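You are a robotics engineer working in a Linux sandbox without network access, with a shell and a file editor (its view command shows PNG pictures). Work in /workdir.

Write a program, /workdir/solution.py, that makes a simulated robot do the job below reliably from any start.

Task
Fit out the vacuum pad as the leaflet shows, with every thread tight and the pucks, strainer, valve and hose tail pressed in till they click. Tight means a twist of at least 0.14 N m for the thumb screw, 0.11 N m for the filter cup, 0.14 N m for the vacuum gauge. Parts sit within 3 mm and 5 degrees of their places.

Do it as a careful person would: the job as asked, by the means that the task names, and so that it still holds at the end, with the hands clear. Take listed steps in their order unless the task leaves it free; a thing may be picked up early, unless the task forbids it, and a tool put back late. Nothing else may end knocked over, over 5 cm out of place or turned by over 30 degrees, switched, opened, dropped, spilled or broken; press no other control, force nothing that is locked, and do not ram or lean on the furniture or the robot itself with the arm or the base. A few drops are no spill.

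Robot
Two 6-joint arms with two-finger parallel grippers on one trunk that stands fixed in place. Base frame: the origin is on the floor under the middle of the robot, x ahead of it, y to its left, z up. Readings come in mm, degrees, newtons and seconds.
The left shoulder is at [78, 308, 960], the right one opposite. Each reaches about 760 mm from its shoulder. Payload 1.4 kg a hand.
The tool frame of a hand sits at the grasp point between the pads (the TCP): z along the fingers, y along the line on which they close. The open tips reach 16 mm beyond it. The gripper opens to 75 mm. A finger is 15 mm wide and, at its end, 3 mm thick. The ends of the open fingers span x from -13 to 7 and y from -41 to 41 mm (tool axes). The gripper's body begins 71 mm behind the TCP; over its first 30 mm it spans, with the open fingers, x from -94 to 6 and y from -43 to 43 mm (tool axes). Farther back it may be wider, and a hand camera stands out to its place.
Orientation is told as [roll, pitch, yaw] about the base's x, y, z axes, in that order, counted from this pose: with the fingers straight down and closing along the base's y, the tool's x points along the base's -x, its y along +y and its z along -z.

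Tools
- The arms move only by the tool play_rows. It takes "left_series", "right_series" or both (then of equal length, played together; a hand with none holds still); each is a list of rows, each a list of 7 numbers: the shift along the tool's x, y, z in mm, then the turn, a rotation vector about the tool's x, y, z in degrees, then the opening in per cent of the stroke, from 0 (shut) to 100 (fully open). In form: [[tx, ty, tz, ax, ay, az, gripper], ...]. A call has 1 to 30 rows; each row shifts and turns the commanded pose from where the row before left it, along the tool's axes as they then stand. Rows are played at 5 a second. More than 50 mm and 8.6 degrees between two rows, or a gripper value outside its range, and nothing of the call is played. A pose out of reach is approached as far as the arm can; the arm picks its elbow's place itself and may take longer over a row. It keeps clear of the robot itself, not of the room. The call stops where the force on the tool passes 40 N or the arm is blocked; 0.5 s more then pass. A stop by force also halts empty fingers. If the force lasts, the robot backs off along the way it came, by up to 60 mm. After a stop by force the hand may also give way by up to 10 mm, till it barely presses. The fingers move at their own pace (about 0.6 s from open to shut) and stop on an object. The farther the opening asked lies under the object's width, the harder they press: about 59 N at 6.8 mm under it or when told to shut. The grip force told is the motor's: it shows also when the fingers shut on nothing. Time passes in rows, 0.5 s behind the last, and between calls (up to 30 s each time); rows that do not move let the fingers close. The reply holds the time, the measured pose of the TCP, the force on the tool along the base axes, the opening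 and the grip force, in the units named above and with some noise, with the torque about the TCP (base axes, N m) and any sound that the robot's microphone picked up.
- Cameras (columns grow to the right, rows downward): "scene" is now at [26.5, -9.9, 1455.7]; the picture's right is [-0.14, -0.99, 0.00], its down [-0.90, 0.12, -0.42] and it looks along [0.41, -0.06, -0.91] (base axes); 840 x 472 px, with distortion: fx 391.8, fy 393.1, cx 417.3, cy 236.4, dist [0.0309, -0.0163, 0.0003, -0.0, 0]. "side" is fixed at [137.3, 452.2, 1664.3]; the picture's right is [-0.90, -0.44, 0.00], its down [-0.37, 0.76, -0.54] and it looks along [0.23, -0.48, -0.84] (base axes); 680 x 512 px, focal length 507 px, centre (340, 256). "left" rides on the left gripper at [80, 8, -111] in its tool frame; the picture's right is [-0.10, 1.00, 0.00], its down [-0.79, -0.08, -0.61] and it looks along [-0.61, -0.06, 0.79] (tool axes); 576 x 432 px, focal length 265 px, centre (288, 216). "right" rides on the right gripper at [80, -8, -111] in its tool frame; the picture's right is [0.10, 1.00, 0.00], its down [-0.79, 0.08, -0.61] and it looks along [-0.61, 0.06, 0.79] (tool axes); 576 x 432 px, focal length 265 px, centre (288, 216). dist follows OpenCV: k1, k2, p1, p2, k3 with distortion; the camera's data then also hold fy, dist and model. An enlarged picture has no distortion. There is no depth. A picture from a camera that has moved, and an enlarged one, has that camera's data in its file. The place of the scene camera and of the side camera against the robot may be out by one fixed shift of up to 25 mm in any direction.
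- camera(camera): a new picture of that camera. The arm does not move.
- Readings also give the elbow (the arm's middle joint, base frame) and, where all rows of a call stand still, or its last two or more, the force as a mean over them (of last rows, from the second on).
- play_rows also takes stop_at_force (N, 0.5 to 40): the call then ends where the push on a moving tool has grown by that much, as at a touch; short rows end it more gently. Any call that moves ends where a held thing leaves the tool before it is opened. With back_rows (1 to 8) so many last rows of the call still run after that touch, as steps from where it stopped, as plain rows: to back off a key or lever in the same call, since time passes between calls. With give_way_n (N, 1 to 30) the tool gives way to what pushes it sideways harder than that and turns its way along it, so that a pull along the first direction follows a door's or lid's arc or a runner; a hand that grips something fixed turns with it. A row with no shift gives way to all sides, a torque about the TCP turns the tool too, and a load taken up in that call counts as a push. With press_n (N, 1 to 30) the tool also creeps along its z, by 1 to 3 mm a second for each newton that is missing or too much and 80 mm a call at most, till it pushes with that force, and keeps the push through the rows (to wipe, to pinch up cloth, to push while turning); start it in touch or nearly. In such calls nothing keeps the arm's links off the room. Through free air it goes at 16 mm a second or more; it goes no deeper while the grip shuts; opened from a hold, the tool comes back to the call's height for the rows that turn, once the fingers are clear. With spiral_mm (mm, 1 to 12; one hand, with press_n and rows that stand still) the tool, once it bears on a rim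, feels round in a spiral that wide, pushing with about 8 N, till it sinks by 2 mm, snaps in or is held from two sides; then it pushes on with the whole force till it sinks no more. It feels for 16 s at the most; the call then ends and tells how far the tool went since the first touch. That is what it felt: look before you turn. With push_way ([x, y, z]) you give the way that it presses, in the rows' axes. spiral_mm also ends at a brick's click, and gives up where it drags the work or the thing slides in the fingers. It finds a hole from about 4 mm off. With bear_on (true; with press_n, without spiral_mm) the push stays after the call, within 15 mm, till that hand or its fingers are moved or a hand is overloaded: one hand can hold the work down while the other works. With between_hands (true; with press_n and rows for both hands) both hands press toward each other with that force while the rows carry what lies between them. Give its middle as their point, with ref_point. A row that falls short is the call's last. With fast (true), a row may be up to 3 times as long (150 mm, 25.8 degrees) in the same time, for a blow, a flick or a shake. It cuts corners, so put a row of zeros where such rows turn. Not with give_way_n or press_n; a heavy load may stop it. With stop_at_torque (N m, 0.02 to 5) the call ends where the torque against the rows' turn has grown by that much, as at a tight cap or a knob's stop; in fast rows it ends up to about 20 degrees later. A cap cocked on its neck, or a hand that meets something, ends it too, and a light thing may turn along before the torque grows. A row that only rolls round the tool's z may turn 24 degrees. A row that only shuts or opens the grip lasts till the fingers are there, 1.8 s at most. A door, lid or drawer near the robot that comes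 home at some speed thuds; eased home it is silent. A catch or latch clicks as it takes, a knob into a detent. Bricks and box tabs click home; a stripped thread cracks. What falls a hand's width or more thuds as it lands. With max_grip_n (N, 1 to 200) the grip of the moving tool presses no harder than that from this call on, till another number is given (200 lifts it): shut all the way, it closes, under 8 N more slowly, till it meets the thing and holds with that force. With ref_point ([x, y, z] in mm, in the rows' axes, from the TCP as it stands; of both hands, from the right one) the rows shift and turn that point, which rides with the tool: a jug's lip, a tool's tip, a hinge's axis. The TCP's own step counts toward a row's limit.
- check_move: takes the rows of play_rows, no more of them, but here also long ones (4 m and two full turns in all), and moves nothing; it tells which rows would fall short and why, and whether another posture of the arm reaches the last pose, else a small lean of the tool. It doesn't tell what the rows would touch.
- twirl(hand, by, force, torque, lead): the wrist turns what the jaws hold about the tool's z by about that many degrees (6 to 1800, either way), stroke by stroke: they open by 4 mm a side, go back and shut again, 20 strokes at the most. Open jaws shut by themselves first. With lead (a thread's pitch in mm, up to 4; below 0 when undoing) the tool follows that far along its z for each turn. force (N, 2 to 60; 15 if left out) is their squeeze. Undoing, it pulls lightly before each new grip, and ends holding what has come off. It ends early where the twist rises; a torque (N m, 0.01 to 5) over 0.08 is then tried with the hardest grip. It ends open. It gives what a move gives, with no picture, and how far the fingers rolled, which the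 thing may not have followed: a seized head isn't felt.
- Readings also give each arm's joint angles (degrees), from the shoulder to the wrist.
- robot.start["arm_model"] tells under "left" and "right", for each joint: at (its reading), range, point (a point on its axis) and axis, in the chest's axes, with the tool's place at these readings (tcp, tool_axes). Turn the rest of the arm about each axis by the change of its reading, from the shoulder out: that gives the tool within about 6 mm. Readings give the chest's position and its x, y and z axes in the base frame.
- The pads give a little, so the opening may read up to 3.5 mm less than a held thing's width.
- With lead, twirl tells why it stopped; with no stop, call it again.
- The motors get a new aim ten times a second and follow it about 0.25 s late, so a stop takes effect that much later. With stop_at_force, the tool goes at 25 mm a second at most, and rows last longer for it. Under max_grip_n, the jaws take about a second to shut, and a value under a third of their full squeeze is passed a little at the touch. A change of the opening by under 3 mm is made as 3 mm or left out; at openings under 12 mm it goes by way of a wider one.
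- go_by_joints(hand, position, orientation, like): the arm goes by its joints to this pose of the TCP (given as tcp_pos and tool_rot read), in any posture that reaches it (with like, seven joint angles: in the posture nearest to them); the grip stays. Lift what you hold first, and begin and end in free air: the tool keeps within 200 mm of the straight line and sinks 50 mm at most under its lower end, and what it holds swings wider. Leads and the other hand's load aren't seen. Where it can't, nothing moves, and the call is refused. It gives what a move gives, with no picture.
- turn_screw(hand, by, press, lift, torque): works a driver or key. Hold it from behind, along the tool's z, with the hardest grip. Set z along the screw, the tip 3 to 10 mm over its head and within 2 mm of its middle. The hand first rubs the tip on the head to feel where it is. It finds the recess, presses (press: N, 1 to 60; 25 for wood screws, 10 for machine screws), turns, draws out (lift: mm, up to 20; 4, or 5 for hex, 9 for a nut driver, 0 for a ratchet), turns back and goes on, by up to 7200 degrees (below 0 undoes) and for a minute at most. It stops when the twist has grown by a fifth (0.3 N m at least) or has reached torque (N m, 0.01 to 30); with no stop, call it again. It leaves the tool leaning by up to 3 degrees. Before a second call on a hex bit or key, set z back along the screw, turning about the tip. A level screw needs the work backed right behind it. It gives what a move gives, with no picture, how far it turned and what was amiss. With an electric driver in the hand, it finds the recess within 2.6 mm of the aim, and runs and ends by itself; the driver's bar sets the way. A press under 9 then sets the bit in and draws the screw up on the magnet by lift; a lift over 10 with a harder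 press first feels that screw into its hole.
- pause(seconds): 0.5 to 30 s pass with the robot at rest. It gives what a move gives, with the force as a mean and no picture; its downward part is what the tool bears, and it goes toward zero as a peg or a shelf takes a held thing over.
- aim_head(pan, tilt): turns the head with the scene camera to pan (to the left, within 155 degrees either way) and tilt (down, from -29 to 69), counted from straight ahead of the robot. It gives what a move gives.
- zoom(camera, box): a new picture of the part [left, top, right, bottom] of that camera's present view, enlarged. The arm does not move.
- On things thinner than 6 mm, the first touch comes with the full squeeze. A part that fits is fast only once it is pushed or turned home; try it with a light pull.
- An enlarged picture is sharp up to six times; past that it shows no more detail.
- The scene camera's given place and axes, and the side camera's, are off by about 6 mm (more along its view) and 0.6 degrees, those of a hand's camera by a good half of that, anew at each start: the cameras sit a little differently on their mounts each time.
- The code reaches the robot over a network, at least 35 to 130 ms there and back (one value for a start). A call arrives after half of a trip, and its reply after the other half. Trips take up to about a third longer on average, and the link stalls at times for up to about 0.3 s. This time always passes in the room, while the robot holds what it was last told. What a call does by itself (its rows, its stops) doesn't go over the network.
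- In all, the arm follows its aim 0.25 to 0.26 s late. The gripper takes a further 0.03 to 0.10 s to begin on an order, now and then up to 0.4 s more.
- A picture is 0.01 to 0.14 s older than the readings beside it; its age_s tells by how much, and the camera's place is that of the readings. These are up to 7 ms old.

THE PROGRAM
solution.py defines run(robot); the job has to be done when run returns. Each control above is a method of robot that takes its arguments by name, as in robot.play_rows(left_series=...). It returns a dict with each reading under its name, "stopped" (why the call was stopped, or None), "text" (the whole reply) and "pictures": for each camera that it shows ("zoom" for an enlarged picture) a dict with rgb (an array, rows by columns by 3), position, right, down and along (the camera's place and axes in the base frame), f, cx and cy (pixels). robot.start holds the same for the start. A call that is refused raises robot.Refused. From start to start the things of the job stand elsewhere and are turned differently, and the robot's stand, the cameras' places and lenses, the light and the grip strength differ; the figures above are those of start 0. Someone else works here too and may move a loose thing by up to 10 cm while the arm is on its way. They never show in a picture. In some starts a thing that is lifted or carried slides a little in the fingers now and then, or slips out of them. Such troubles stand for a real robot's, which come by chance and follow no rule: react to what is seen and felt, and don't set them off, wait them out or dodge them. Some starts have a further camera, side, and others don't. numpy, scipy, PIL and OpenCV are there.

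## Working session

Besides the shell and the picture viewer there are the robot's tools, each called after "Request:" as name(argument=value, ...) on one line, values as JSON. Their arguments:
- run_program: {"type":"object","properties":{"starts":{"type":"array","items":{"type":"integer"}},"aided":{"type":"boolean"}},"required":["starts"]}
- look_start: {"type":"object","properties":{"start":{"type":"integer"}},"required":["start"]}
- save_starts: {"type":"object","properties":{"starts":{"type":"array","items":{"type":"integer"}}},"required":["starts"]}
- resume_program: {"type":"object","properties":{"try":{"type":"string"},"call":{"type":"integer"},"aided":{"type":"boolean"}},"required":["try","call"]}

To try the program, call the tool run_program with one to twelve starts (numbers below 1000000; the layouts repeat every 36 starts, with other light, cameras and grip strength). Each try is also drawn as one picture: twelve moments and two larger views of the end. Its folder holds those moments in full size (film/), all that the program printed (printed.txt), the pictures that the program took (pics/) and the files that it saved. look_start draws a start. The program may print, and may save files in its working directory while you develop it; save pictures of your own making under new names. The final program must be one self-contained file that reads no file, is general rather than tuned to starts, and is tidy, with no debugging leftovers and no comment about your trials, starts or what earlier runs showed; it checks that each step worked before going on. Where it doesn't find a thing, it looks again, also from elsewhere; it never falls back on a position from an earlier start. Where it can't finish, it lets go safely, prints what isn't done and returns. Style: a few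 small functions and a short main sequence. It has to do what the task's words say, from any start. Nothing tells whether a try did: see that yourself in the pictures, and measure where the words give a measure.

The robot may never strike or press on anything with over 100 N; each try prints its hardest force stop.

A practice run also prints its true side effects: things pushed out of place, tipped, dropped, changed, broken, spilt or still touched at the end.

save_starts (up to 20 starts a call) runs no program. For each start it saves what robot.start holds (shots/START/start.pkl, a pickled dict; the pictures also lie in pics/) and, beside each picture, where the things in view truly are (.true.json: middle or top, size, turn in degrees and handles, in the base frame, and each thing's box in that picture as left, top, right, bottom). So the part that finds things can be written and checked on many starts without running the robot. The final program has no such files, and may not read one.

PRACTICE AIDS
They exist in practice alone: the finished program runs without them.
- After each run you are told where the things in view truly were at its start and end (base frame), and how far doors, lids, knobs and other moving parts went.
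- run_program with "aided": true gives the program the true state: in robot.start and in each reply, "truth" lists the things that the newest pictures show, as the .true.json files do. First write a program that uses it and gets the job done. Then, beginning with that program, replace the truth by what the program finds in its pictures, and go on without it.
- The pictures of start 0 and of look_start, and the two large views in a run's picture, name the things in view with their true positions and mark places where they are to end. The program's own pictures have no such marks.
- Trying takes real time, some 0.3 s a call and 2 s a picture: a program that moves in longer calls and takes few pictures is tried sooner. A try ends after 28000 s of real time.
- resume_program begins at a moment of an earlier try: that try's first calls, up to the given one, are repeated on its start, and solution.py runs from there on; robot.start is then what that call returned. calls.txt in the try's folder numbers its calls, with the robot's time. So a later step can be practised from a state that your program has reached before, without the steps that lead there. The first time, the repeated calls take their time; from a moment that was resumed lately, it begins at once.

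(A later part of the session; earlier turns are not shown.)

```bash
cd /workdir && cat src/c_vision.py src/d_survey.py
```

```text
# ---------------------------------------------------------------- fitting shapes to pictures

class View:
    """An undistorted picture with the pose and the lens of its camera."""

    def __init__(self, rgb, C, focal, centre, white=np.ones(3)):
        self.rgb, self.C, self.focal, self.centre, self.white = rgb, C, focal, centre, white
        self.eye, self.size = C[:3, 3], np.array(rgb.shape[1::-1])

    def project(self, points):
        local = (points - self.eye) @ self.C[:3, :3]
        return local[..., :2] / np.maximum(local[..., 2:], 1) * self.focal + self.centre

    def ray(self, pixels):
        flat = (pixels - self.centre) / self.focal
        return np.concatenate([flat, np.ones_like(flat[..., :1])], -1) @ self.C[:3, :3].T

    def on_level(self, pixels, z):
        ray = self.ray(pixels)
        return self.eye + ray * (z - self.eye[2]) / np.minimum(ray[..., 2:], -1e-3)

    def scale(self, point):
        """Pixels per millimetre at a point."""
        return self.focal / max((point - self.eye) @ self.C[:3, 2], 1)

    def inside(self, pixels, rim=2):
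        return ((pixels >= rim) & (pixels <= self.size - 1 - rim)).all(-1)

    def sample(self, pixels, image=None):
        grid = pixels.reshape(len(pixels), -1, 2).astype(np.float32)
        image = self.rgb if image is None else image
        values = cv2.remap(image, grid, None, cv2.INTER_LINEAR, borderMode=cv2.BORDER_REPLICATE)
        return values.reshape(pixels.shape[:-1] + image.shape[2:])

    def edges(self, thing, others=(), rims=False):
        """The visible edge samples of a thing: indices, points, pixels and outward normals in the picture."""
        index = thing.outline(self.eye, others, rims)
        points, axes = carry(thing.T, thing.shape.points[index]), thing.T[:3, :3].T
        pixels = self.project(points)
        along = self.project(points + 0.1 * thing.shape.tangent[index] @ axes) - pixels
        outward = self.project(points + 0.1 * thing.shape.outward[index] @ axes) - pixels
        normals = unit(along[:, ::-1] * [1, -1])
        normals *= np.where((normals * outward).sum(1) < 0, -1, 1)[:, None]
        weights = thing.shape.length[index] * norm(along, axis=1) / (0.1 * self.scale(thing.middle()))
        return index, points, pixels, normals, weights


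def view_of(picture, C=None):
    if C is None:
        axes = np.column_stack([picture["right"], picture["down"], picture["along"]])
        C = pose(picture["position"], Rotation.from_matrix(axes).as_matrix())
    rgb = cv2.GaussianBlur(picture["rgb"].astype(np.float32), (0, 0), 0.7)
    return View(rgb, C, picture["f"], np.array([picture["cx"], picture["cy"]]) - 0.5)


def nearest_edges(view, pixels, normals, reach):
    """Along each normal, the offset in pixels and the strength of the likeliest edge."""
    pitch = max(0.5, reach / 12)
    offsets = np.arange(-np.ceil(reach / pitch) - 3, np.ceil(reach / pitch) + 3.5) * pitch
    line, across = pixels[:, None] + normals[:, None] * offsets[:, None], normals[:, None, ::-1] * [1, -1]
    profile = np.mean([view.sample(line + k * max(1, pitch) * across) for k in (-2, -1, 0, 1, 2)], 0)
    strength = norm(np.diff(np.log(profile + 25), axis=1), axis=2) / min(pitch, 1)
    slope = norm(np.diff((profile / 255) ** 2.2, axis=1), axis=2)
    offsets = (offsets[1:] + offsets[:-1]) / 2
    peak = (slope >= np.roll(slope, 1, 1)) & (slope >= np.roll(slope, -1, 1)) & (abs(offsets) <= reach)
    score = peak * np.sqrt(strength) * np.exp(-(offsets / reach) ** 2)
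    rows, best = np.arange(len(pixels)), np.clip(score.argmax(1), 1, len(offsets) - 2)
    before, top, after = (slope[rows, best + k] for k in (-1, 0, 1))
    fine = np.clip(0.5 * (before - after) / np.minimum(before - 2 * top + after, -1e-9), -1, 1)
    return offsets[best] + fine * pitch, strength[rows, best] * (score[rows, best] > 0)


def edge_equations(view, thing, others, reach):
    """Rows (d pixel / d step of the thing about its middle), offsets and weights of its edges; reach in mm."""
    _, points, pixels, normals, lengths = view.edges(thing, others)
    seen = view.inside(pixels)
    points, pixels, normals, lengths = points[seen], pixels[seen], normals[seen], lengths[seen]
    if not len(points):
        return np.zeros((0, 6)), np.zeros(0), np.zeros(0)
    scale = view.scale(thing.middle())
    offsets, strength = nearest_edges(view, pixels, normals, max(1.5, reach * scale))
    shift = np.stack([((view.project(points + 0.01 * e) - pixels) * normals).sum(1) * 100 for e in (X, Y, Z)], 1)
    rows = np.hstack([shift, np.radians(np.cross(points - thing.middle(), shift))])
    return rows / scale, offsets / scale, np.clip(strength / 0.08, 0, 1) ** 2 * lengths


def fit(thing, view, others, spread, axes=np.eye(3)):
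    """Pull the thing's pose onto the edges in the view; spread says how far (mm, degrees) it may be out on the axes.

    A seventh unknown is the amount by which blur makes its outline swell."""
    scaled = block_diag(axes, axes, 1) / np.append(np.repeat(spread, 6 // len(spread)), 0.2)
    prior, total = scaled @ scaled.T, np.zeros(7)
    for reach in 2.5, 1.5, 1, 0.6, 0.5:
        rows, offsets, weights = edge_equations(view, thing, others, reach)
        rows, change = np.column_stack([rows, np.ones(len(rows))]), np.zeros(7)
        for _ in range(6):
            agree = 1 / (1 + ((offsets - rows @ change) / (reach / 3)) ** 2)
            weighted = rows.T * (weights * agree ** 2 / max(reach / 2, 0.4) ** 2 / 5)
            change = np.linalg.solve(weighted @ rows + prior, weighted @ offsets - prior @ total)
        total[:6] += change[:6]
        thing.T = pose(change[:3]) @ about(thing.middle(), turn(change[3:6])) @ thing.T


def tones(view, rgb=None):
    """Log brightness, warmth and greenness against the view's white; woods have next to no greenness."""
    logs = np.log(((view.rgb if rgb is None else rgb) + 6) / (view.white + 6)).astype(np.float32)
    return logs @ np.float32([[1 / 3, 1, -1], [1 / 3, 0, 1.62], [1 / 3, -1, -0.62]])


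COLOURS = {  # ranges of brightness, warmth and greenness
    "metal": [(-0.6, 0.5), (-0.06, 0.08), (-0.04, 0.04)], "steel": [(-0.9, 0.5), (-0.1, 0.25), (-0.05, 0.06)],
    "wood": [(-1.4, -0.2), (0.45, 0.72), (-0.08, 0.05)], "pine": [(-1.0, 0.1), (0.3, 0.5), (-0.01, 0.14)],
    "beech": [(-1.8, -0.1), (0.72, 1.08), (-0.08, 0.05)], "bronze": [(-1.9, -0.3), (1.08, 2), (-0.15, 0.1)],
    "brass": [(-1.8, 0.2), (0.6, 2.2), (0.18, 0.9)], "cream": [(-0.7, 0.6), (0, 0.5), (0, 0.16)],
    "black": [(-3.5, -1.25), (-0.15, 0.42), (-0.08, 0.08)], "dark": [(-3.5, -1.0), (-0.2, 0.3), (-0.1, 0.1)],
    "blue": [(-2.2, 0), (-2.5, -0.65), (0.1, 1.2)], "red": [(-2.2, 0), (0.5, 2.5), (-2.5, -0.5)],
    "clear": [(-2, 0.3), (-0.2, 0.55), (0.02, 0.3)], "paper": [(-0.45, 0.5), (-0.05, 0.15), (-0.04, 0.06)],
}


def likeness(tone, material, close=False):
    """From 0 to 1, how much the tones look like the material; from close by, gloss and shade tell more."""
    low, high = np.array(COLOURS[material], np.float32).T
    return np.exp(-(tone - tone.clip(low, high)) ** 2 @ np.float32([0.4, 0.18, 0.03] if close else [0.2, 0.06, 0.02]) ** -2)


def patch(view, point, half, pitch):
    """A square view about the point, half mm to each side and with pitch mm to a pixel; from close by it is level."""
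    size, sight = 2 * int(half / pitch) + 1, point - view.eye
    axis = -Z if norm(sight) < 2 * half else unit(sight)
    C = about(view.eye, swing(view.C[:3, 2], axis)) @ view.C
    small = View(np.zeros((size, size, 3)), C, sight @ axis / pitch, np.zeros(2), view.white)
    small.centre = size // 2 - small.project(point)
    pixels = view.project(small.eye + sight @ axis * small.ray(np.mgrid[:size, :size].T))
    spots = 0.3 * pitch * view.focal / norm(sight) * np.array([[1, 1], [1, -1], [-1, 1], [-1, -1]])
    small.rgb = np.mean([view.sample(pixels + spot) for spot in spots], 0)
    return small, view.inside(pixels)


def cover(view, things, grow):
    """A mask of the pixels that the things cover, grown by some millimetres."""
    mask = np.zeros(view.rgb.shape[:2], np.uint8)
    for thing in things:
        for _, corners in thing.shape.pieces:
            line = cv2.convexHull(np.rint(view.project(carry(thing.T, corners))).astype(np.int32))
            cv2.fillConvexPoly(mask, line, 1)
            cv2.polylines(mask, [line], True, 1, int(2 * grow * view.scale(thing.middle())) + 1)
    return mask > 0


class Matcher:
    """Scores poses of a shape near a point by the edges and colours that a view shows along its outline."""

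    def __init__(self, view, shape, point, radius, taken=()):
        pitch = max(shape.radius / 150, radius / 40, 0.5)
        self.view, valid = patch(view, point, 1.3 * shape.radius + radius + 15, pitch)
        self.span, self.materials = int(radius / pitch), sorted(set(shape.material))
        inset = max(2, 0.5 + np.clip(3 / view.scale(point), 0, 1.2) / pitch)
        logs = cv2.GaussianBlur(np.log(self.view.rgb + 25), (0, 0), 0.7)
        slope_u, slope_v = cv2.Sobel(logs, -1, 1, 0) / 8, cv2.Sobel(logs, -1, 0, 1) / 8
        steep, square = np.sqrt((slope_u ** 2 + slope_v ** 2).sum(2)) + 1e-6, np.ones((3, 3))
        crest = (steep / cv2.dilate(steep, square)) ** 4 * (1 - np.exp(-(steep / 0.03) ** 2))
        tone, free = tones(self.view), ~cover(self.view, taken, 0)
        alike = [likeness(tone, material, norm(point - view.eye) < 400) * free for material in self.materials]
        self.answers = np.zeros((len(alike), 16) + valid.shape, np.float32)
        for k, way in enumerate(turn(Z, np.arange(16) * 22.5)[:, :2, 0].astype(np.float32)):
            edge = crest * (((way[0] * slope_u + way[1] * slope_v) ** 2).sum(2) / steep ** 2) ** 3
            edge = cv2.GaussianBlur(cv2.dilate(edge, square), (0, 0), 0.8)
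            for m, colour in enumerate(alike):
                within = np.roll(colour, np.rint(inset * way[::-1]).astype(int), (0, 1))
                self.answers[m, k] = np.where(valid, (0.2 + 0.8 * within) * (0.25 + 0.75 * edge) - 0.45, 0)

    def slide(self, thing, others, span):
        """Shift the thing to its best place across the view; sets its score and, from 0 to 1, its quality."""
        index, _, pixels, normals, weights = self.view.edges(thing, others, True)
        windows = np.lib.stride_tricks.sliding_window_view(self.answers, (2 * span + 1,) * 2, (2, 3))
        u, v = np.clip(np.rint(pixels).astype(int) - span, 0, windows.shape[2] - 1).T
        way = np.rint(np.arctan2(normals[:, 1], normals[:, 0]) / np.pi * 8).astype(int) % 16
        material = np.searchsorted(self.materials, thing.shape.material[index])
        scores = np.tensordot(weights.astype(np.float32), windows[material, way, v, u], 1)
        middle, eye = thing.middle(), self.view.eye
        ray = self.view.ray(self.view.project(middle) + np.unravel_index(scores.argmax(), scores.shape)[::-1] - span)
        steep = self.view.C[2, 2] < -0.5
        thing.T = pose(eye + ray * ((middle - eye)[2] / ray[2] if steep else norm(middle - eye) / norm(ray)) - middle) @ thing.T
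        thing.score, thing.quality = scores.max(), 0.45 + scores.max() / max(weights.sum(), 1)
        return thing


def locate(view, kind, poses, radius, others=(), spread=(10, 10), keep=3, taken=(), axes=np.eye(3)):
    """The thing that fits the view best, starting from the poses shifted by up to radius mm.

    The others may hide it, and the pixels of the things that are taken do not count for it."""
    things = [Thing(kind, T) for T in poses]
    matcher = Matcher(view, things[0].shape, np.mean([thing.middle() for thing in things], 0), radius, taken)
    for span in matcher.span, matcher.span // 4:
        things = sorted((matcher.slide(thing, others, span) for thing in things), key=lambda thing: -thing.score)[:4 * keep]
    for thing in things[:keep]:
        fit(thing, view, others, spread, axes)
        matcher.slide(thing, others, 0)
    return max(things[:keep], key=lambda thing: thing.score)


def scatter(thing, view, angles, depth, count):
    """Poses around the thing's own: turned by up to the angles about x, y, z and moved along the line of sight."""
    spread = np.vstack([np.zeros(4), (np.arange(1, count)[:, None] * np.sqrt([2, 3, 5, 7])) % 1 * 2 - 1])
    middle = thing.middle()
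    return pose(middle + spread[:, 3:] * depth * unit(middle - view.eye)) @ turn(spread[:, :3] * angles) @ pose(-middle) @ thing.T


def refine(view, thing, others=(), radius=6, angles=(2, 2, 2), depth=3, spread=(5, 5)):
    """A thing located again near its present pose."""
    return locate(view, thing.kind, scatter(thing, view, angles, depth, 16), radius, others, spread)


def search(view, thing, others, radius, angle=6):
    """A large thing located again, though it may be far out in place and in attitude."""
    found = locate(view, thing.kind, scatter(thing, view, angle, radius / 2, 60), radius, others, keep=6)
    for _ in range(2):
        again = locate(view, thing.kind, scatter(found, view, 3, 14, 24), 18, others, keep=4)
        found = max(found, again, key=lambda thing: thing.quality)
    return found


# ---------------------------------------------------------------- the table as the head camera sees it

PAD_HEIGHT, BOARD_HEIGHT = 37, 18
SHARP = 1500  # focal length (pixels) of the enlarged view of the table


def match_pad(view, middle, half, yaws, pitch):
    """Best (score, pose) of a flat pattern of the pad, a bright plate on a warm board, around a point."""
    corner, best = np.array([-118, -195, 0]), (-1, None)
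    pattern = np.zeros((264 // pitch, 294 // pitch, 2), np.float32)
    pattern[12 // pitch:252 // pitch, 12 // pitch:282 // pitch] = 0, 0.7
    pattern[24 // pitch:207 // pitch, 120 // pitch:270 // pitch] = 0.8, 0
    grid = np.mgrid[-half:half:pitch, -half:half:pitch, :1].transpose(1, 2, 3, 0)[:, :, 0]
    for yaw in yaws:
        points = carry(pose(middle) @ turn(Z, yaw), grid)
        tone = tones(view, view.sample(view.project(points)))
        scores = cv2.matchTemplate(tone[..., :2].copy(), pattern, cv2.TM_CCOEFF_NORMED)
        if scores.max() > best[0]:
            best = scores.max(), pose(points[np.unravel_index(scores.argmax(), scores.shape)]) @ turn(Z, yaw) @ pose(-corner)
    return best


def spot_pad(view, height=775):
    """A rough pose of the pad anywhere in the view."""
    _, T = match_pad(view, view.on_level(view.centre, height), 600, range(0, 360, 8), 6)
    yaws = rotvec(T)[2] + np.arange(-6, 7, 1.5)
    score, T = max((match_pad(view, T[:3, 3] + rise * Z, 280, yaws, 3) for rise in (-20, 0, 20)), key=lambda found: found[0])
    if score < 0.6:
        raise Trouble("the pad is not to be seen")
    return T


def plate_white(view, T):
    """The colour of the bare plate, which serves as white."""
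    rgb = view.sample(view.project(carry(T, np.mgrid[-60:61:6, -48:49:6, :1].reshape(3, -1).T)))
    return np.median(rgb[rgb[:, 2] >= np.percentile(rgb[:, 2], 40)], 0)


def stitch(tiles, overview, focal):
    """One large view from enlarged pictures of a camera, evened out to the overview's exposure."""
    corners = np.vstack([(np.array([[0, 0], tile.size - 1]) - tile.centre) / tile.focal for tile in tiles]) * focal
    low, size = np.floor(corners.min(0)), np.ceil(np.ptp(corners, axis=0)).astype(int)
    total, count = np.zeros((size[1], size[0], 3), np.float32), np.full((size[1], size[0], 1), 1e-6, np.float32)
    for tile in tiles:
        probe = np.mgrid[20:tile.size[0] - 20:8, 20:tile.size[1] - 20:8].T.reshape(-1, 2)
        gain = np.median((overview.sample(overview.project(tile.eye + 500 * tile.ray(probe))) + 1) / (tile.sample(probe) + 1), 0)
        warp = np.column_stack([np.eye(2) * focal / tile.focal, -low - tile.centre * focal / tile.focal])
        weight = np.outer(*(np.minimum(np.arange(n), np.arange(n)[::-1]).clip(0, 20) ** 2 for n in tile.size[::-1]))
        layer = cv2.warpAffine(np.dstack([tile.rgb * gain * weight[..., None], weight]).astype(np.float32), warp, tuple(size))
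        total += layer[..., :3]
        count += layer[..., 3:]
    return View(total / count, overview.C, focal, -low, overview.white)


def attitudes(kind, heading=None, leaning=False):
    """The ways in which a kind of thing may lie, as rotations.

    A long one may be known to point along a heading, and a round one may be leaning on something."""
    def product(yaws, *tilts):
        yaws = yaws if heading is None else heading + np.arange(-4, 5, 2)
        return (turn(Z, yaws)[:, None] @ np.array(tilts)).reshape(-1, 4, 4)

    if kind == "manifold":
        return product(np.arange(0, 360, 6), np.eye(4), *turn(turn(Z, np.arange(0, 360, 45))[:, :3, 0], 13))
    if kind == "fence":
        return product(np.arange(0, 180, 4), np.eye(4), turn(X, 90), turn(X, -90))
    if "strip" in kind:
        return product(np.arange(0, 180, 3), *turn(Y, [0, 14, -14, 30, -30]))
    return np.vstack([turn(Y, [0] if kind == "cup" else [0, 180]), product(np.arange(0, 360, 15), *turn(Y, PARTS[kind].rests))]
                     + [product(np.arange(0, 360, 24), *turn(Y, [20, 38, 68, 112, 135, 158]))] * leaning)


def peaks(image, size, least):
    """Pixels at which the blurred image peaks, the highest first and at least size apart."""
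    small = cv2.GaussianBlur(cv2.resize(image, None, fx=0.25, fy=0.25, interpolation=cv2.INTER_AREA), (0, 0), size / 12)
    while small.max() > least:
        row, column = np.unravel_index(small.argmax(), small.shape)
        yield np.array([column, row]) * 4 + 1.5
        cv2.circle(small, (int(column), int(row)), int(size / 2), 0, -1)


FLAT = (10, 10, 0.3, 0.05, 0.05, 3)  # how far a thing that stands flat on the table may be out


def find_fixture(view, kind, place, others):
    """A board or the leaflet near the place where it belongs."""
    poses = (pose(place + np.outer([-60, 0, 60], X))[:, None] @ turn(Z, np.arange(-6, 7, 2))).reshape(-1, 4, 4)
    rough = locate(view, kind, poses, 70, others, FLAT)
    return refine(view, rough, others, 10, (0, 0, 1.5), 0, FLAT)


def follow_flat(view, thing, others):
    """The pad or a board located again; it may have been slid over the table."""
    near = refine(view, thing, others, 8, (0, 0, 1), 0, FLAT)
    far = refine(view, thing, others, 45 if near.quality > 0.55 else 110, (0, 0, 12), 0, FLAT)
    return max(near, refine(view, far, others, 8, (0, 0, 1), 0, FLAT), key=lambda seen: seen.score)


def clue_maps(view, scale):
    """For each clue to a part, from 0 to 1 how much each pixel shows it; scale in pixels to a millimetre."""
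    tone, gain = tones(view), np.float32([50, 120, 400])
    small = cv2.resize(tone, None, fx=0.25 / scale, fy=0.25 / scale, interpolation=cv2.INTER_AREA)
    around = cv2.medianBlur(np.clip(small * gain + 128, 0, 255).astype(np.uint8), 21)
    bright, warm, green = np.moveaxis(tone - cv2.resize((around - np.float32(128)) / gain, tuple(view.size)), -1, 0)
    return {"whiter": np.clip((bright - warm / 2 - 0.2) / 0.3, 0, 1) * (tone[..., 1] < 0.33),
            "greener": np.clip((green - warm / 5) / 0.09, 0, 1) * (abs(bright) < 0.6),
            **{material: likeness(tone, material) for material in ("brass", "beech", "blue", "red", "black", "bronze")}}


def resting_poses(kind, point, relief, eye, heading=None):
    """The poses in which a part may rest on the relief if the eye sees its middle at the point."""
    shape = SHAPES[kind]
    poses = relief.sink(pose(point) @ attitudes(kind, heading) @ pose(-shape.middle), shape.skin, eye)
    if "strip" in kind:
        borne = relief.bears(poses, shape.skin)
        poses = poses[borne] if borne.any() else poses
    if shape.corners[:, 2].min() > -8:
        return poses
    in_holder = relief.sink(poses[:1], shape.skin[shape.skin[:, 2] >= 0], eye)
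    if kind == "fence":
        return np.vstack([poses, relief.sink(poses[::3], shape.skin[shape.skin[:, 2] >= 0], eye)])
    return np.vstack([in_holder, poses[1:]]) if norm(relief.holes - in_holder[0, :3, 3], axis=1).min() < 4 else poses


RESTING = (4, 4, 0.8, 0.6, 0.6, 10)  # how far a part may be from a pose in which it rests


def convincing(seen):
    """Whether a match in a close view is good enough; the gauge's thin bezel never matches as well as the others."""
    return seen.quality > (0.46 if seen.kind == "gauge" else 0.56)


def recognise(view, thing, others, relief):
    """How a part lies, by a close view; it is taken to rest on the relief unless the view clearly says otherwise."""
    kind, shape, heading = thing.kind, thing.shape, None
    if shape.radius > 40:
        free = search(view, thing, others, 20, 10)
        heading = np.degrees(np.arctan2(free.T[1, 0], free.T[0, 0]))
    else:
        poses = np.vstack([pose(thing.middle()) @ attitudes(kind, leaning=True) @ pose(-shape.middle), thing.T[None]])
        poses = (pose(np.outer([-6, 6], unit(thing.middle() - view.eye)))[:, None] @ poses).reshape(-1, 4, 4)
        free = refine(view, locate(view, kind, poses, 20, others, keep=6), others, 3, 8, 8, (8, 6))
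    plain = locate(view, kind, resting_poses(kind, free.middle(), relief, view.eye, heading), shape.radius / 5, others, RESTING, 5)
    guesses = []
    if shape.radius < 40:
        guesses = [plain, locate(view, kind, pose(free.middle()) @ attitudes(kind) @ pose(-shape.middle), 3, others, (4, 4, 4, 1, 1, 8))]
    for resting in [free] if guesses else [free, plain, thing]:
        for radius in 12, 4:
            resting = refine(view, Thing(kind, relief.rest(resting)), others, radius, (0, 0, 2), 1.5, RESTING)
        guesses.append(resting)
    resting = max(guesses, key=lambda seen: seen.quality + 0.04 * (seen is plain))
    note(" rest/free", resting.quality, free.quality, angle_between(free.T[:3, 2], Z), free.middle() - resting.middle())  # DEBUG
    buried = relief.depth(carry(free.T, shape.skin[shape.skin[:, 2] > -7])).max()
    return resting if resting.quality > free.quality - 0.09 - max(buried - 2, 0) / 40 else free


def find_part(view, kind, clue, ground, relief, taken, doubted):
    """The best candidate for a part where a view shows its clue, or None; the relief is that of the ground."""
    shape, best = SHAPES[kind], None
    size = PARTS[kind].patch * view.scale(view.on_level(view.size / 2, relief.table))
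    for _ in range(8):
        pixel = next(peaks(clue, size, 0.08), None)
        if pixel is None or best and best.quality > PARTS[kind].sure:
            break
        point = view.on_level(pixel, relief.table + 20)
        if shape.radius > 40:
            anchor, radius = (np.array([-28, 0, 30]), 16) if kind == "manifold" else (shape.middle, 0.8 * shape.radius)
            point = locate(view, kind, pose(point) @ attitudes(kind) @ pose(-anchor), radius, keep=5, taken=taken).middle()
        thing = locate(view, kind, resting_poses(kind, point, relief, view.eye), 14, ground, (3, 4), 4, taken)
        doubts = sum(norm(other.middle() - thing.middle()) < 15 for other in doubted)
        thing.quality *= 0.85 ** doubts
        best = thing if best is None or thing.quality > best.quality else best
        clue = cv2.circle(clue * ~cover(view, [thing], 3), pixel.astype(int).tolist(), int(size), 0, -1)
    return best
```

```bash
cd /workdir && cat dev/ex.py dev/ed.py solution.py build.py sh.py; ls dev runs | head -150
```

```text
import sys,time,os,traceback,copy; sys.path.insert(0,'/workdir/dev')
import lib
from lib import *
from dbg import *
np.set_printoptions(precision=1,suppress=True,linewidth=200)
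def start_no(): return int(os.getcwd().split('start')[-1].split('_')[0])
NS=[0]
def slim(v):
    v=copy.copy(v); v.rgb=v.rgb.astype(np.float16); return v
def _shot(label,view,things,others=(),crop=None,thing=None,head=None):
    NS[0]+=1; os.makedirs('sh',exist_ok=True); name='sh/%03d_%s'%(NS[0],label.replace(' ','_')); note('   #%d'%NS[0],label)
    cv2.imwrite(name+'.jpg',overlay(view,things,others,crop=crop,up=1 if crop is None else 400)[...,::-1])
    if label!='survey': pickle.dump(dict(view=slim(view),things=[(t.kind,t.T) for t in things],others=[(t.kind,t.T,[k for k in FINGERS if FINGERS[k] is t.shape]) for t in others],thing=thing and (thing.kind,thing.T)),open(name+'.pkl','wb'))
def load_shot(f):
    d=pickle.load(open(f,'rb')); v=d['view']; v.rgb=v.rgb.astype(np.float32)
    return v,[Thing(*t) for t in d['things']],[Thing(k,T,FINGERS[w[0]] if w else None) for k,T,w in d['others']],d['thing'] and Thing(*d['thing'])
def safe(f):
    def run(robot):
        LOG[0]=open('log.txt','w'); SHOT[0]=_shot; t0=time.process_time()
        try: f(Log(robot,False))
        except Exception as e:
            m=('ERR',repr(e),[(x.lineno,x.name) for x in traceback.extract_tb(e.__traceback__)[1:]]); print(*m); note(*m)
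        print('cpu',round(time.process_time()-t0))
    return run
def dump(b,path):
    R=b.link.robot; b.link.robot=None; vs=b.view,b.overview; b.view,b.overview=map(slim,vs)
    pickle.dump(b,open(path,'wb')); b.link.robot=R; b.view,b.overview=vs
    if R: note('checkpoint',path,'call',R.n)
def undump(path,robot=None):
    b=pickle.load(open(path,'rb'))
    for v in b.view,b.overview: v.rgb=v.rgb.astype(np.float32)
    for t in b.things(): t.shape=SHAPES[t.kind]
    b.__dict__.setdefault('doubted',[]); b.link.robot=robot
    if robot and 'left_tcp_pos' in robot.start: b.link.reply=robot.start
    return b
def begin(robot):
    b=Bench(robot); b.open(); b.find_parts(b.view); shot('survey',b.view,b.things(b.leaflet))
    for h,bd in zip(b.hands,b.boards): b.calibrate(h,bd)
    return b
def jobs(b,which=None,tries=3,stop=False):
    if not hasattr(b,'seats'): b.seats=leaflet_steps()
    for k,seat in enumerate(b.seats):
        if seat.done or which is not None and k not in which: continue
        t=b.link.reply['time']; note('=====',k,seat.kind,t); ok=persist(b,fit_part,seat,tries=tries); print(k,seat.kind[:5],'ok' if ok else 'FAIL',round(b.link.reply['time']-t),end='; ')
        if not ok and (stop or k==0): return
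import sys
def sub(f,a,b,n=1):
    p='/workdir/src/'+[x for x in __import__('os').listdir('/workdir/src') if x.startswith(f)][0]; s=open(p).read()
    assert s.count(a)==n,(f,s.count(a),a[:70]); open(p,'w').write(s.replace(a,b))
def between(f,a,z,b):
    p='/workdir/src/'+[x for x in __import__('os').listdir('/workdir/src') if x.startswith(f)][0]; s=open(p).read()
    assert s.count(a)==1,(f,s.count(a),a[:70]); i=s.index(a); j=s.index(z,i+len(a)) if z else len(s); open(p,'w').write(s[:i]+b+s[j:])
import sys; sys.path.insert(0,'/workdir/dev')
from ex import *
@safe
def run(robot):
    b=begin(robot); print(persist(b,prepare,tries=2)); b.survey(); jobs(b,None,3); recover(b)
import glob,sys
src=''.join(open(f).read() for f in sorted(glob.glob('/workdir/src/*.py')))
open('/workdir/dev/lib.py','w').write(src)
import sys,glob,cv2,numpy as np
sys.path.insert(0,'/workdir/dev')
from ex import *
# sh.py size run: n n nc run: n ...  (nc: crop on the last thing)
size=int(sys.argv[1]); ims=[]; lab=[]
for a in sys.argv[2:]:
    if a.endswith(':'): run=sorted(glob.glob(f'/workdir/runs/*{a[:-1]}'))[-1]; continue
    f=glob.glob(run+'/sh/%03d_*.jpg'%int(a.rstrip('c')))[0]
    if a.endswith('c'):
        v,th,o,_=load_shot(f[:-3]+'pkl'); im=overlay(v,th,o,crop=(th[-1].middle(),th[-1].shape.radius+8),up=size)
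    else:
        im=cv2.imread(f)[...,::-1]; k=size/max(im.shape[:2]); im=cv2.resize(im,None,fx=k,fy=k,interpolation=cv2.INTER_AREA)
    ims.append(im); lab.append(run.split('start')[-1]+'/'+os.path.basename(f)[:-4])
sheet(ims,max(1,1900//size),labels=lab)
dev:
__pycache__
cal.pkl
cal2.pkl
cal_1.0.pkl
cal_1.0.pkl2
cal_2.2.pkl
cal_2.2.pkl2
ck
conv.py
dbg.py
dims.py
ed.py
ex.py
ex_old.py
hr.py
kin.py
lib.py
p1.py
p2.py
p3.py
p4.py
q1.py
q2.py
q3.py
q4.py
src_ctx2
src_ctx4
src_ctx5
src_ctx6
sv0.pkl
sv1.pkl
sv10.pkl
sv11.pkl
sv2.pkl
sv3.pkl
sv4.pkl
sv5.pkl
sv6.pkl
sv7.pkl
sv8.pkl
sv9.pkl
t1.py
t10.py
t2.py
t3.py
t4.py
t5.py
t6.py
t7.py
t8.py
t9.py
truth.txt
u1.py
u2.py
u3.py
u4.py
u5.py
u6.py
u7.py
u8.py
u9.py
v1.py
v2.py
v3.py
v4.py
vis.py
w1.py
w2.py
w3.py
w4.py
w5.py
x1.py
x2.py
y1.py
y2.py

runs:
001_start0
003_start0
004_start8
005_start4
005_start5
005_start8
006_start8
007_start8
008_start0
008_start1
008_start10
008_start11
008_start2
008_start3
008_start4
008_start5
008_start6
008_start7
008_start8
008_start9
010_start12
010_start13
010_start14
010_start15
010_start16
010_start17
010_start18
010_start19
011_start7
012_start7
013_start7
014_start8
015_start8
016_start8
017_start8
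018_start8
019_start3
019_start8
020_start3
020_start8
021_start8
022_start8
023_start8
024_start8
025_start8
026_start8
027_start8
028_start8
029_start1
030_start1
031_start1
031_start10
031_start12
031_start13
031_start14
031_start15
031_start2
031_start4
032_start4
033_start4
033_start8
034_start12
034_start8
035_start44
035_start8
036_start8
037_start44
038_start44
039_start12
039_start17
039_start5
039_start8
```

```bash
cd /workdir && ls runs | tail -20; ls; ls pics | head -50; cat dev/dbg.py; ls runs/041_start7 runs/041_start7/pics | head -30
```

```text
037_start44
038_start44
039_start12
039_start17
039_start5
039_start8
040_start1
040_start10
040_start16
040_start2
040_start22
040_start23
040_start3
040_start4
040_start6
040_start9
041_start0
041_start4
041_start7
041_start8
build.py
dev
lst.py
mont.py
pics
runs
sh.py
shots
solution.py
src
start0
a.png
b.png
leaf0.png
leaf1.png
leaf2.png
m.png
m1.png
mos0.png
mos1.png
mos2.png
mos3.png
parts0.png
parts1.png
starts0.png
starts1.png
import numpy as np, cv2, pickle
def overlay(view, things, others=(), crop=None, up=1, img=None, col=(255,0,255)):
    im=np.clip(view.rgb if img is None else img,0,255).astype(np.uint8)
    if crop is None: lo=np.zeros(2,int); hi=view.size
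    else:
        c=view.project(crop[0]); r=crop[1]*view.scale(crop[0]); lo=np.clip(c-r,0,view.size-2).astype(int); hi=np.clip(c+r,lo+2,view.size).astype(int)
    im=np.ascontiguousarray(im[lo[1]:hi[1],lo[0]:hi[0]])
    if up>20: up=up/max(im.shape[:2])
    im=cv2.resize(im,None,fx=up,fy=up,interpolation=cv2.INTER_CUBIC)
    for t in things:
        px=view.edges(t,[o for o in others if o is not t])[2]
        for u in (px-lo+.5)*up-.5:
            if 0<=u[0]<im.shape[1]-1 and 0<=u[1]<im.shape[0]-1: im[int(u[1]+.5),int(u[0]+.5)]=col
    return im
def sheet(ims,cols,out='/workdir/pics/m.png',labels=None):
    H=max(i.shape[0] for i in ims);W=max(i.shape[1] for i in ims);rows=(len(ims)+cols-1)//cols
    m=np.zeros((rows*H,min(cols,len(ims))*W,3),np.uint8)
    for k,i in enumerate(ims):
        y,x=k//cols*H,k%cols*W; m[y:y+i.shape[0],x:x+i.shape[1]]=i
        if labels: cv2.putText(m,labels[k],(x+2,y+12),0,.42,(255,255,0),1,cv2.LINE_AA)
    cv2.imwrite(out,m[...,::-1])
class Log:
    def __init__(s,robot,keep=True): s.r=robot;s.log=[];s.start=robot.start;s.Refused=robot.Refused;s.keep=keep;s.n=0
    def __getattr__(s,n):
        def f(**k):
            s.n+=1
            try: r=getattr(s.r,n)(**k)
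            except s.r.Refused as e:
                print('refused',n,e); raise
            if s.keep: s.log.append((n,k,r))
            return r
        return f
    def save(s): pickle.dump((s.start,s.log),open('log.pkl','wb'))
runs/041_start7:
calls.txt
film
film.png
log.txt
pics
printed.txt
sh
solution.py

runs/041_start7/pics:
000_left.json
000_left.png
000_right.json
000_right.png
000_scene.json
000_scene.png
000_side.json
000_side.png
004_scene.json
004_scene.png
005_zoom.json
005_zoom.png
006_zoom.json
006_zoom.png
007_zoom.json
007_zoom.png
008_zoom.json
008_zoom.png
009_zoom.json
```

View /workdir/start0/pics/000_scene.png

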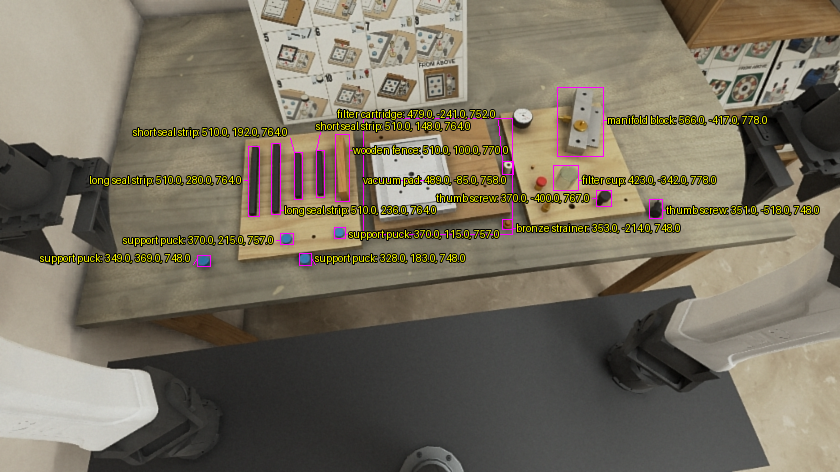

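View /workdir/pics/leaf0.png

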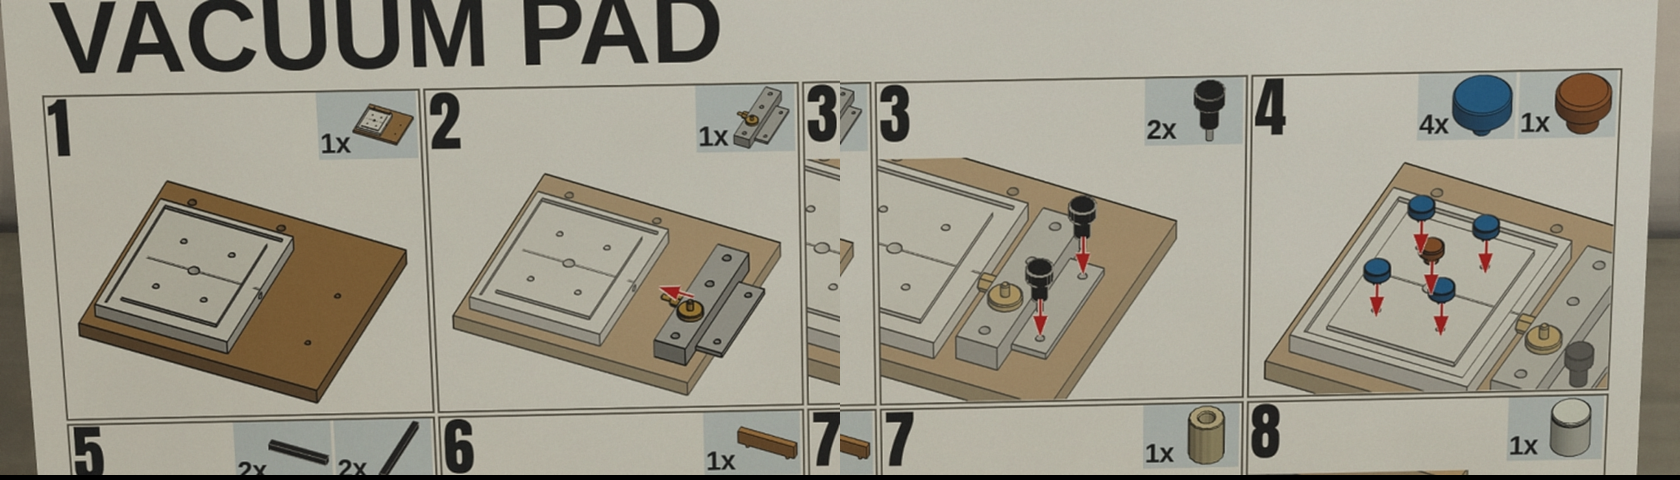

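```bash
cd /workdir; python3 -c "
import cv2
for n in 'leaf0','leaf1','leaf2','starts0','starts1': print(cv2.imread('pics/%s.png'%n).shape)"
```

```text
(480, 1680, 3)
(480, 1680, 3)
(480, 1680, 3)
(1416, 1680, 3)
(1416, 1680, 3)
```

```bash
cd /workdir && for s in 8 7 4 0; do echo "--- $s"; grep -E "=====|TROUBLE" runs/041_start$s/log.txt | tr '\n' ';' | sed 's/===== /\n/g' | cut -c1-330; done
```

```text
--- 8

0 manifold 121.9;
1 screw 161.3;TROUBLE the screw does not get tight 486.5;
2 screw 635.7;TROUBLE the screw does not get tight 1097.5;
3 puck 1351.1;TROUBLE the puck does not find its hole 1461.6;TROUBLE the puck does not find its hole 1599.2;
4 puck 1675.6;TROUBLE the puck does not find its hole 1774.9;
5 puck 1846.2;TROUBLE the left arm did not get to its aim 1881.3;
6 puck 1951.6;
7 strainer 2038.2;
8 long strip 2094.4;TROUBLE the long strip does not go down 2209.9;TROUBLE no fitting grip on the long strip 2362.8;TROUBLE the long strip is not where it was 2388.2;
9 short strip 2388.2;TROUBLE the short strip does not go into the groove 2559.2;
10 short strip 2668.0;TROUBLE the short strip does not go down 2772.1;TROUBLE the short strip does not go down 2890.6;
11 long strip 2978.9;TROUBLE the long strip does not go into the groove 3164.8;
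12 fence 3375.3;
13 cartridge 3460.6;
14 cup 3518.6;
15 gauge 3865.4;TROUBLE the gauge is stuck 3886.7;TROUBLE the gauge does not get tight 4551.5;TROUBLE the gauge does not get tight 5127.9;
16 hose tail 5127.9;
17 valve 5190.5;
--- 7

0 manifold 123.5;
1 screw 165.2;TROUBLE the screw does not get tight 619.4;
2 screw 679.2;TROUBLE the screw does not get tight 1219.2;
3 puck 1443.3;TROUBLE the puck does not find its hole 1551.2;
4 puck 1627.9;
5 puck 1682.8;
6 puck 1752.1;
7 strainer 1839.8;TROUBLE the strainer does not click home 1945.4;TROUBLE the strainer does not click home 2036.7;TROUBLE the strainer does not click home 2128.1;
8 long strip 2128.1;
9 short strip 2239.6;
10 short strip 2323.7;
11 long strip 2397.1;
12 fence 2479.8;
13 cartridge 2564.3;
14 cup 2618.1;TROUBLE the cup does not get tight 3029.7;TROUBLE stopped in row 8 (right hand): the held thing left the tool; the commanded pose is now the measured one 3223.7;TROUBLE the cup does not get tight 3674.6;
15 gauge 3674.6;TROUBLE the gauge does not get tight 4325.5;TROUBLE the gauge does not get tight 4916.8;TROUBLE the gauge does not get tight 5510.6;
16 hose tail 5510.6;
17 valve 5613.3;
--- 4

0 manifold 139.5;
1 screw 214.8;TROUBLE the screw does not get tight 460.9;TROUBLE the screw does not get tight 677.0;TROUBLE the screw does not get tight 891.1;
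2 screw 891.1;TROUBLE the screw does not get tight 1186.8;TROUBLE the screw does not get tight 1402.5;TROUBLE the screw does not get tight 1629.7;
3 puck 1629.7;TROUBLE the puck does not find its hole 1765.2;
4 puck 1846.9;
5 puck 1907.0;
6 puck 1953.2;
7 strainer 2016.5;
8 long strip 2071.0;TROUBLE the long strip does not go into the groove 2231.8;TROUBLE the long strip does not go down 2359.6;TROUBLE no fitting grip on the long strip 2515.1;
9 short strip 2515.1;
10 short strip 2614.4;TROUBLE the short strip does not go down 2727.3;TROUBLE no way to take the short strip 2745.9;TROUBLE the short strip does not go down 2876.1;
11 long strip 2876.1;TROUBLE the long strip does not go into the groove 3064.6;
12 fence 3169.1;
13 cartridge 3256.4;
14 cup 3311.2;TROUBLE the cup does not get tight 3716.5;
15 gauge 3815.9;TROUBLE the gauge does not get tight 4376.3;TROUBLE the gauge does not get tight 5005.3;
16 hose tail 5124.2;
17 valve 5173.1;
--- 0
TROUBLE the fingers missed the strainer 113.6;TROUBLE the fingers missed the strainer 140.2;
0 manifold 144.3;TROUBLE the right arm did not get to its aim 175.4;
1 screw 240.6;TROUBLE the manifold is not where it was 428.1;TROUBLE the manifold is not where it was 522.7;TROUBLE the manifold is not where it was 597.4;
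2 screw 597.4;TROUBLE the screw is not where it was 616.1;TROUBLE the screw does not get tight 969.9;TROUBLE the screw does not get tight 1188.1;
3 puck 1188.1;
4 puck 1281.8;
5 puck 1344.8;
6 puck 1415.2;
7 strainer 1471.5;
8 long strip 1621.4;TROUBLE the long strip does not go down 1744.1;TROUBLE the long strip does not go into the groove 1984.3;TROUBLE no fitting grip on the long strip 2134.3;
9 short strip 2134.3;
10 short strip 2228.6;TROUBLE the fingers missed the short strip 2247.9;TROUBLE the fingers missed the short strip 2278.1;
11 long strip 2420.5;TROUBLE the fingers missed the long strip 2441.8;
12 fence 2540.3;TROUBLE the pad is not where it was 2561.8;TROUBLE the fence is stuck 2571.7;TROUBLE no way to take the fence 2592.2;
13 cartridge 2592.2;
14 cup 2658.6;
15 gauge 3019.6;TROUBLE the gauge is not where it was 3026.6;TROUBLE the gauge is not where it was 3048.4;TROUBLE the gauge does not find its hole 3223.7;
16 hose tail 3223.7;
17 valve 3302.2;TROUBLE the valve does not find its hole 3403.3;TROUBLE the fingers missed the valve 3446.2;TROUBLE the fingers missed the valve 3478.8;
```

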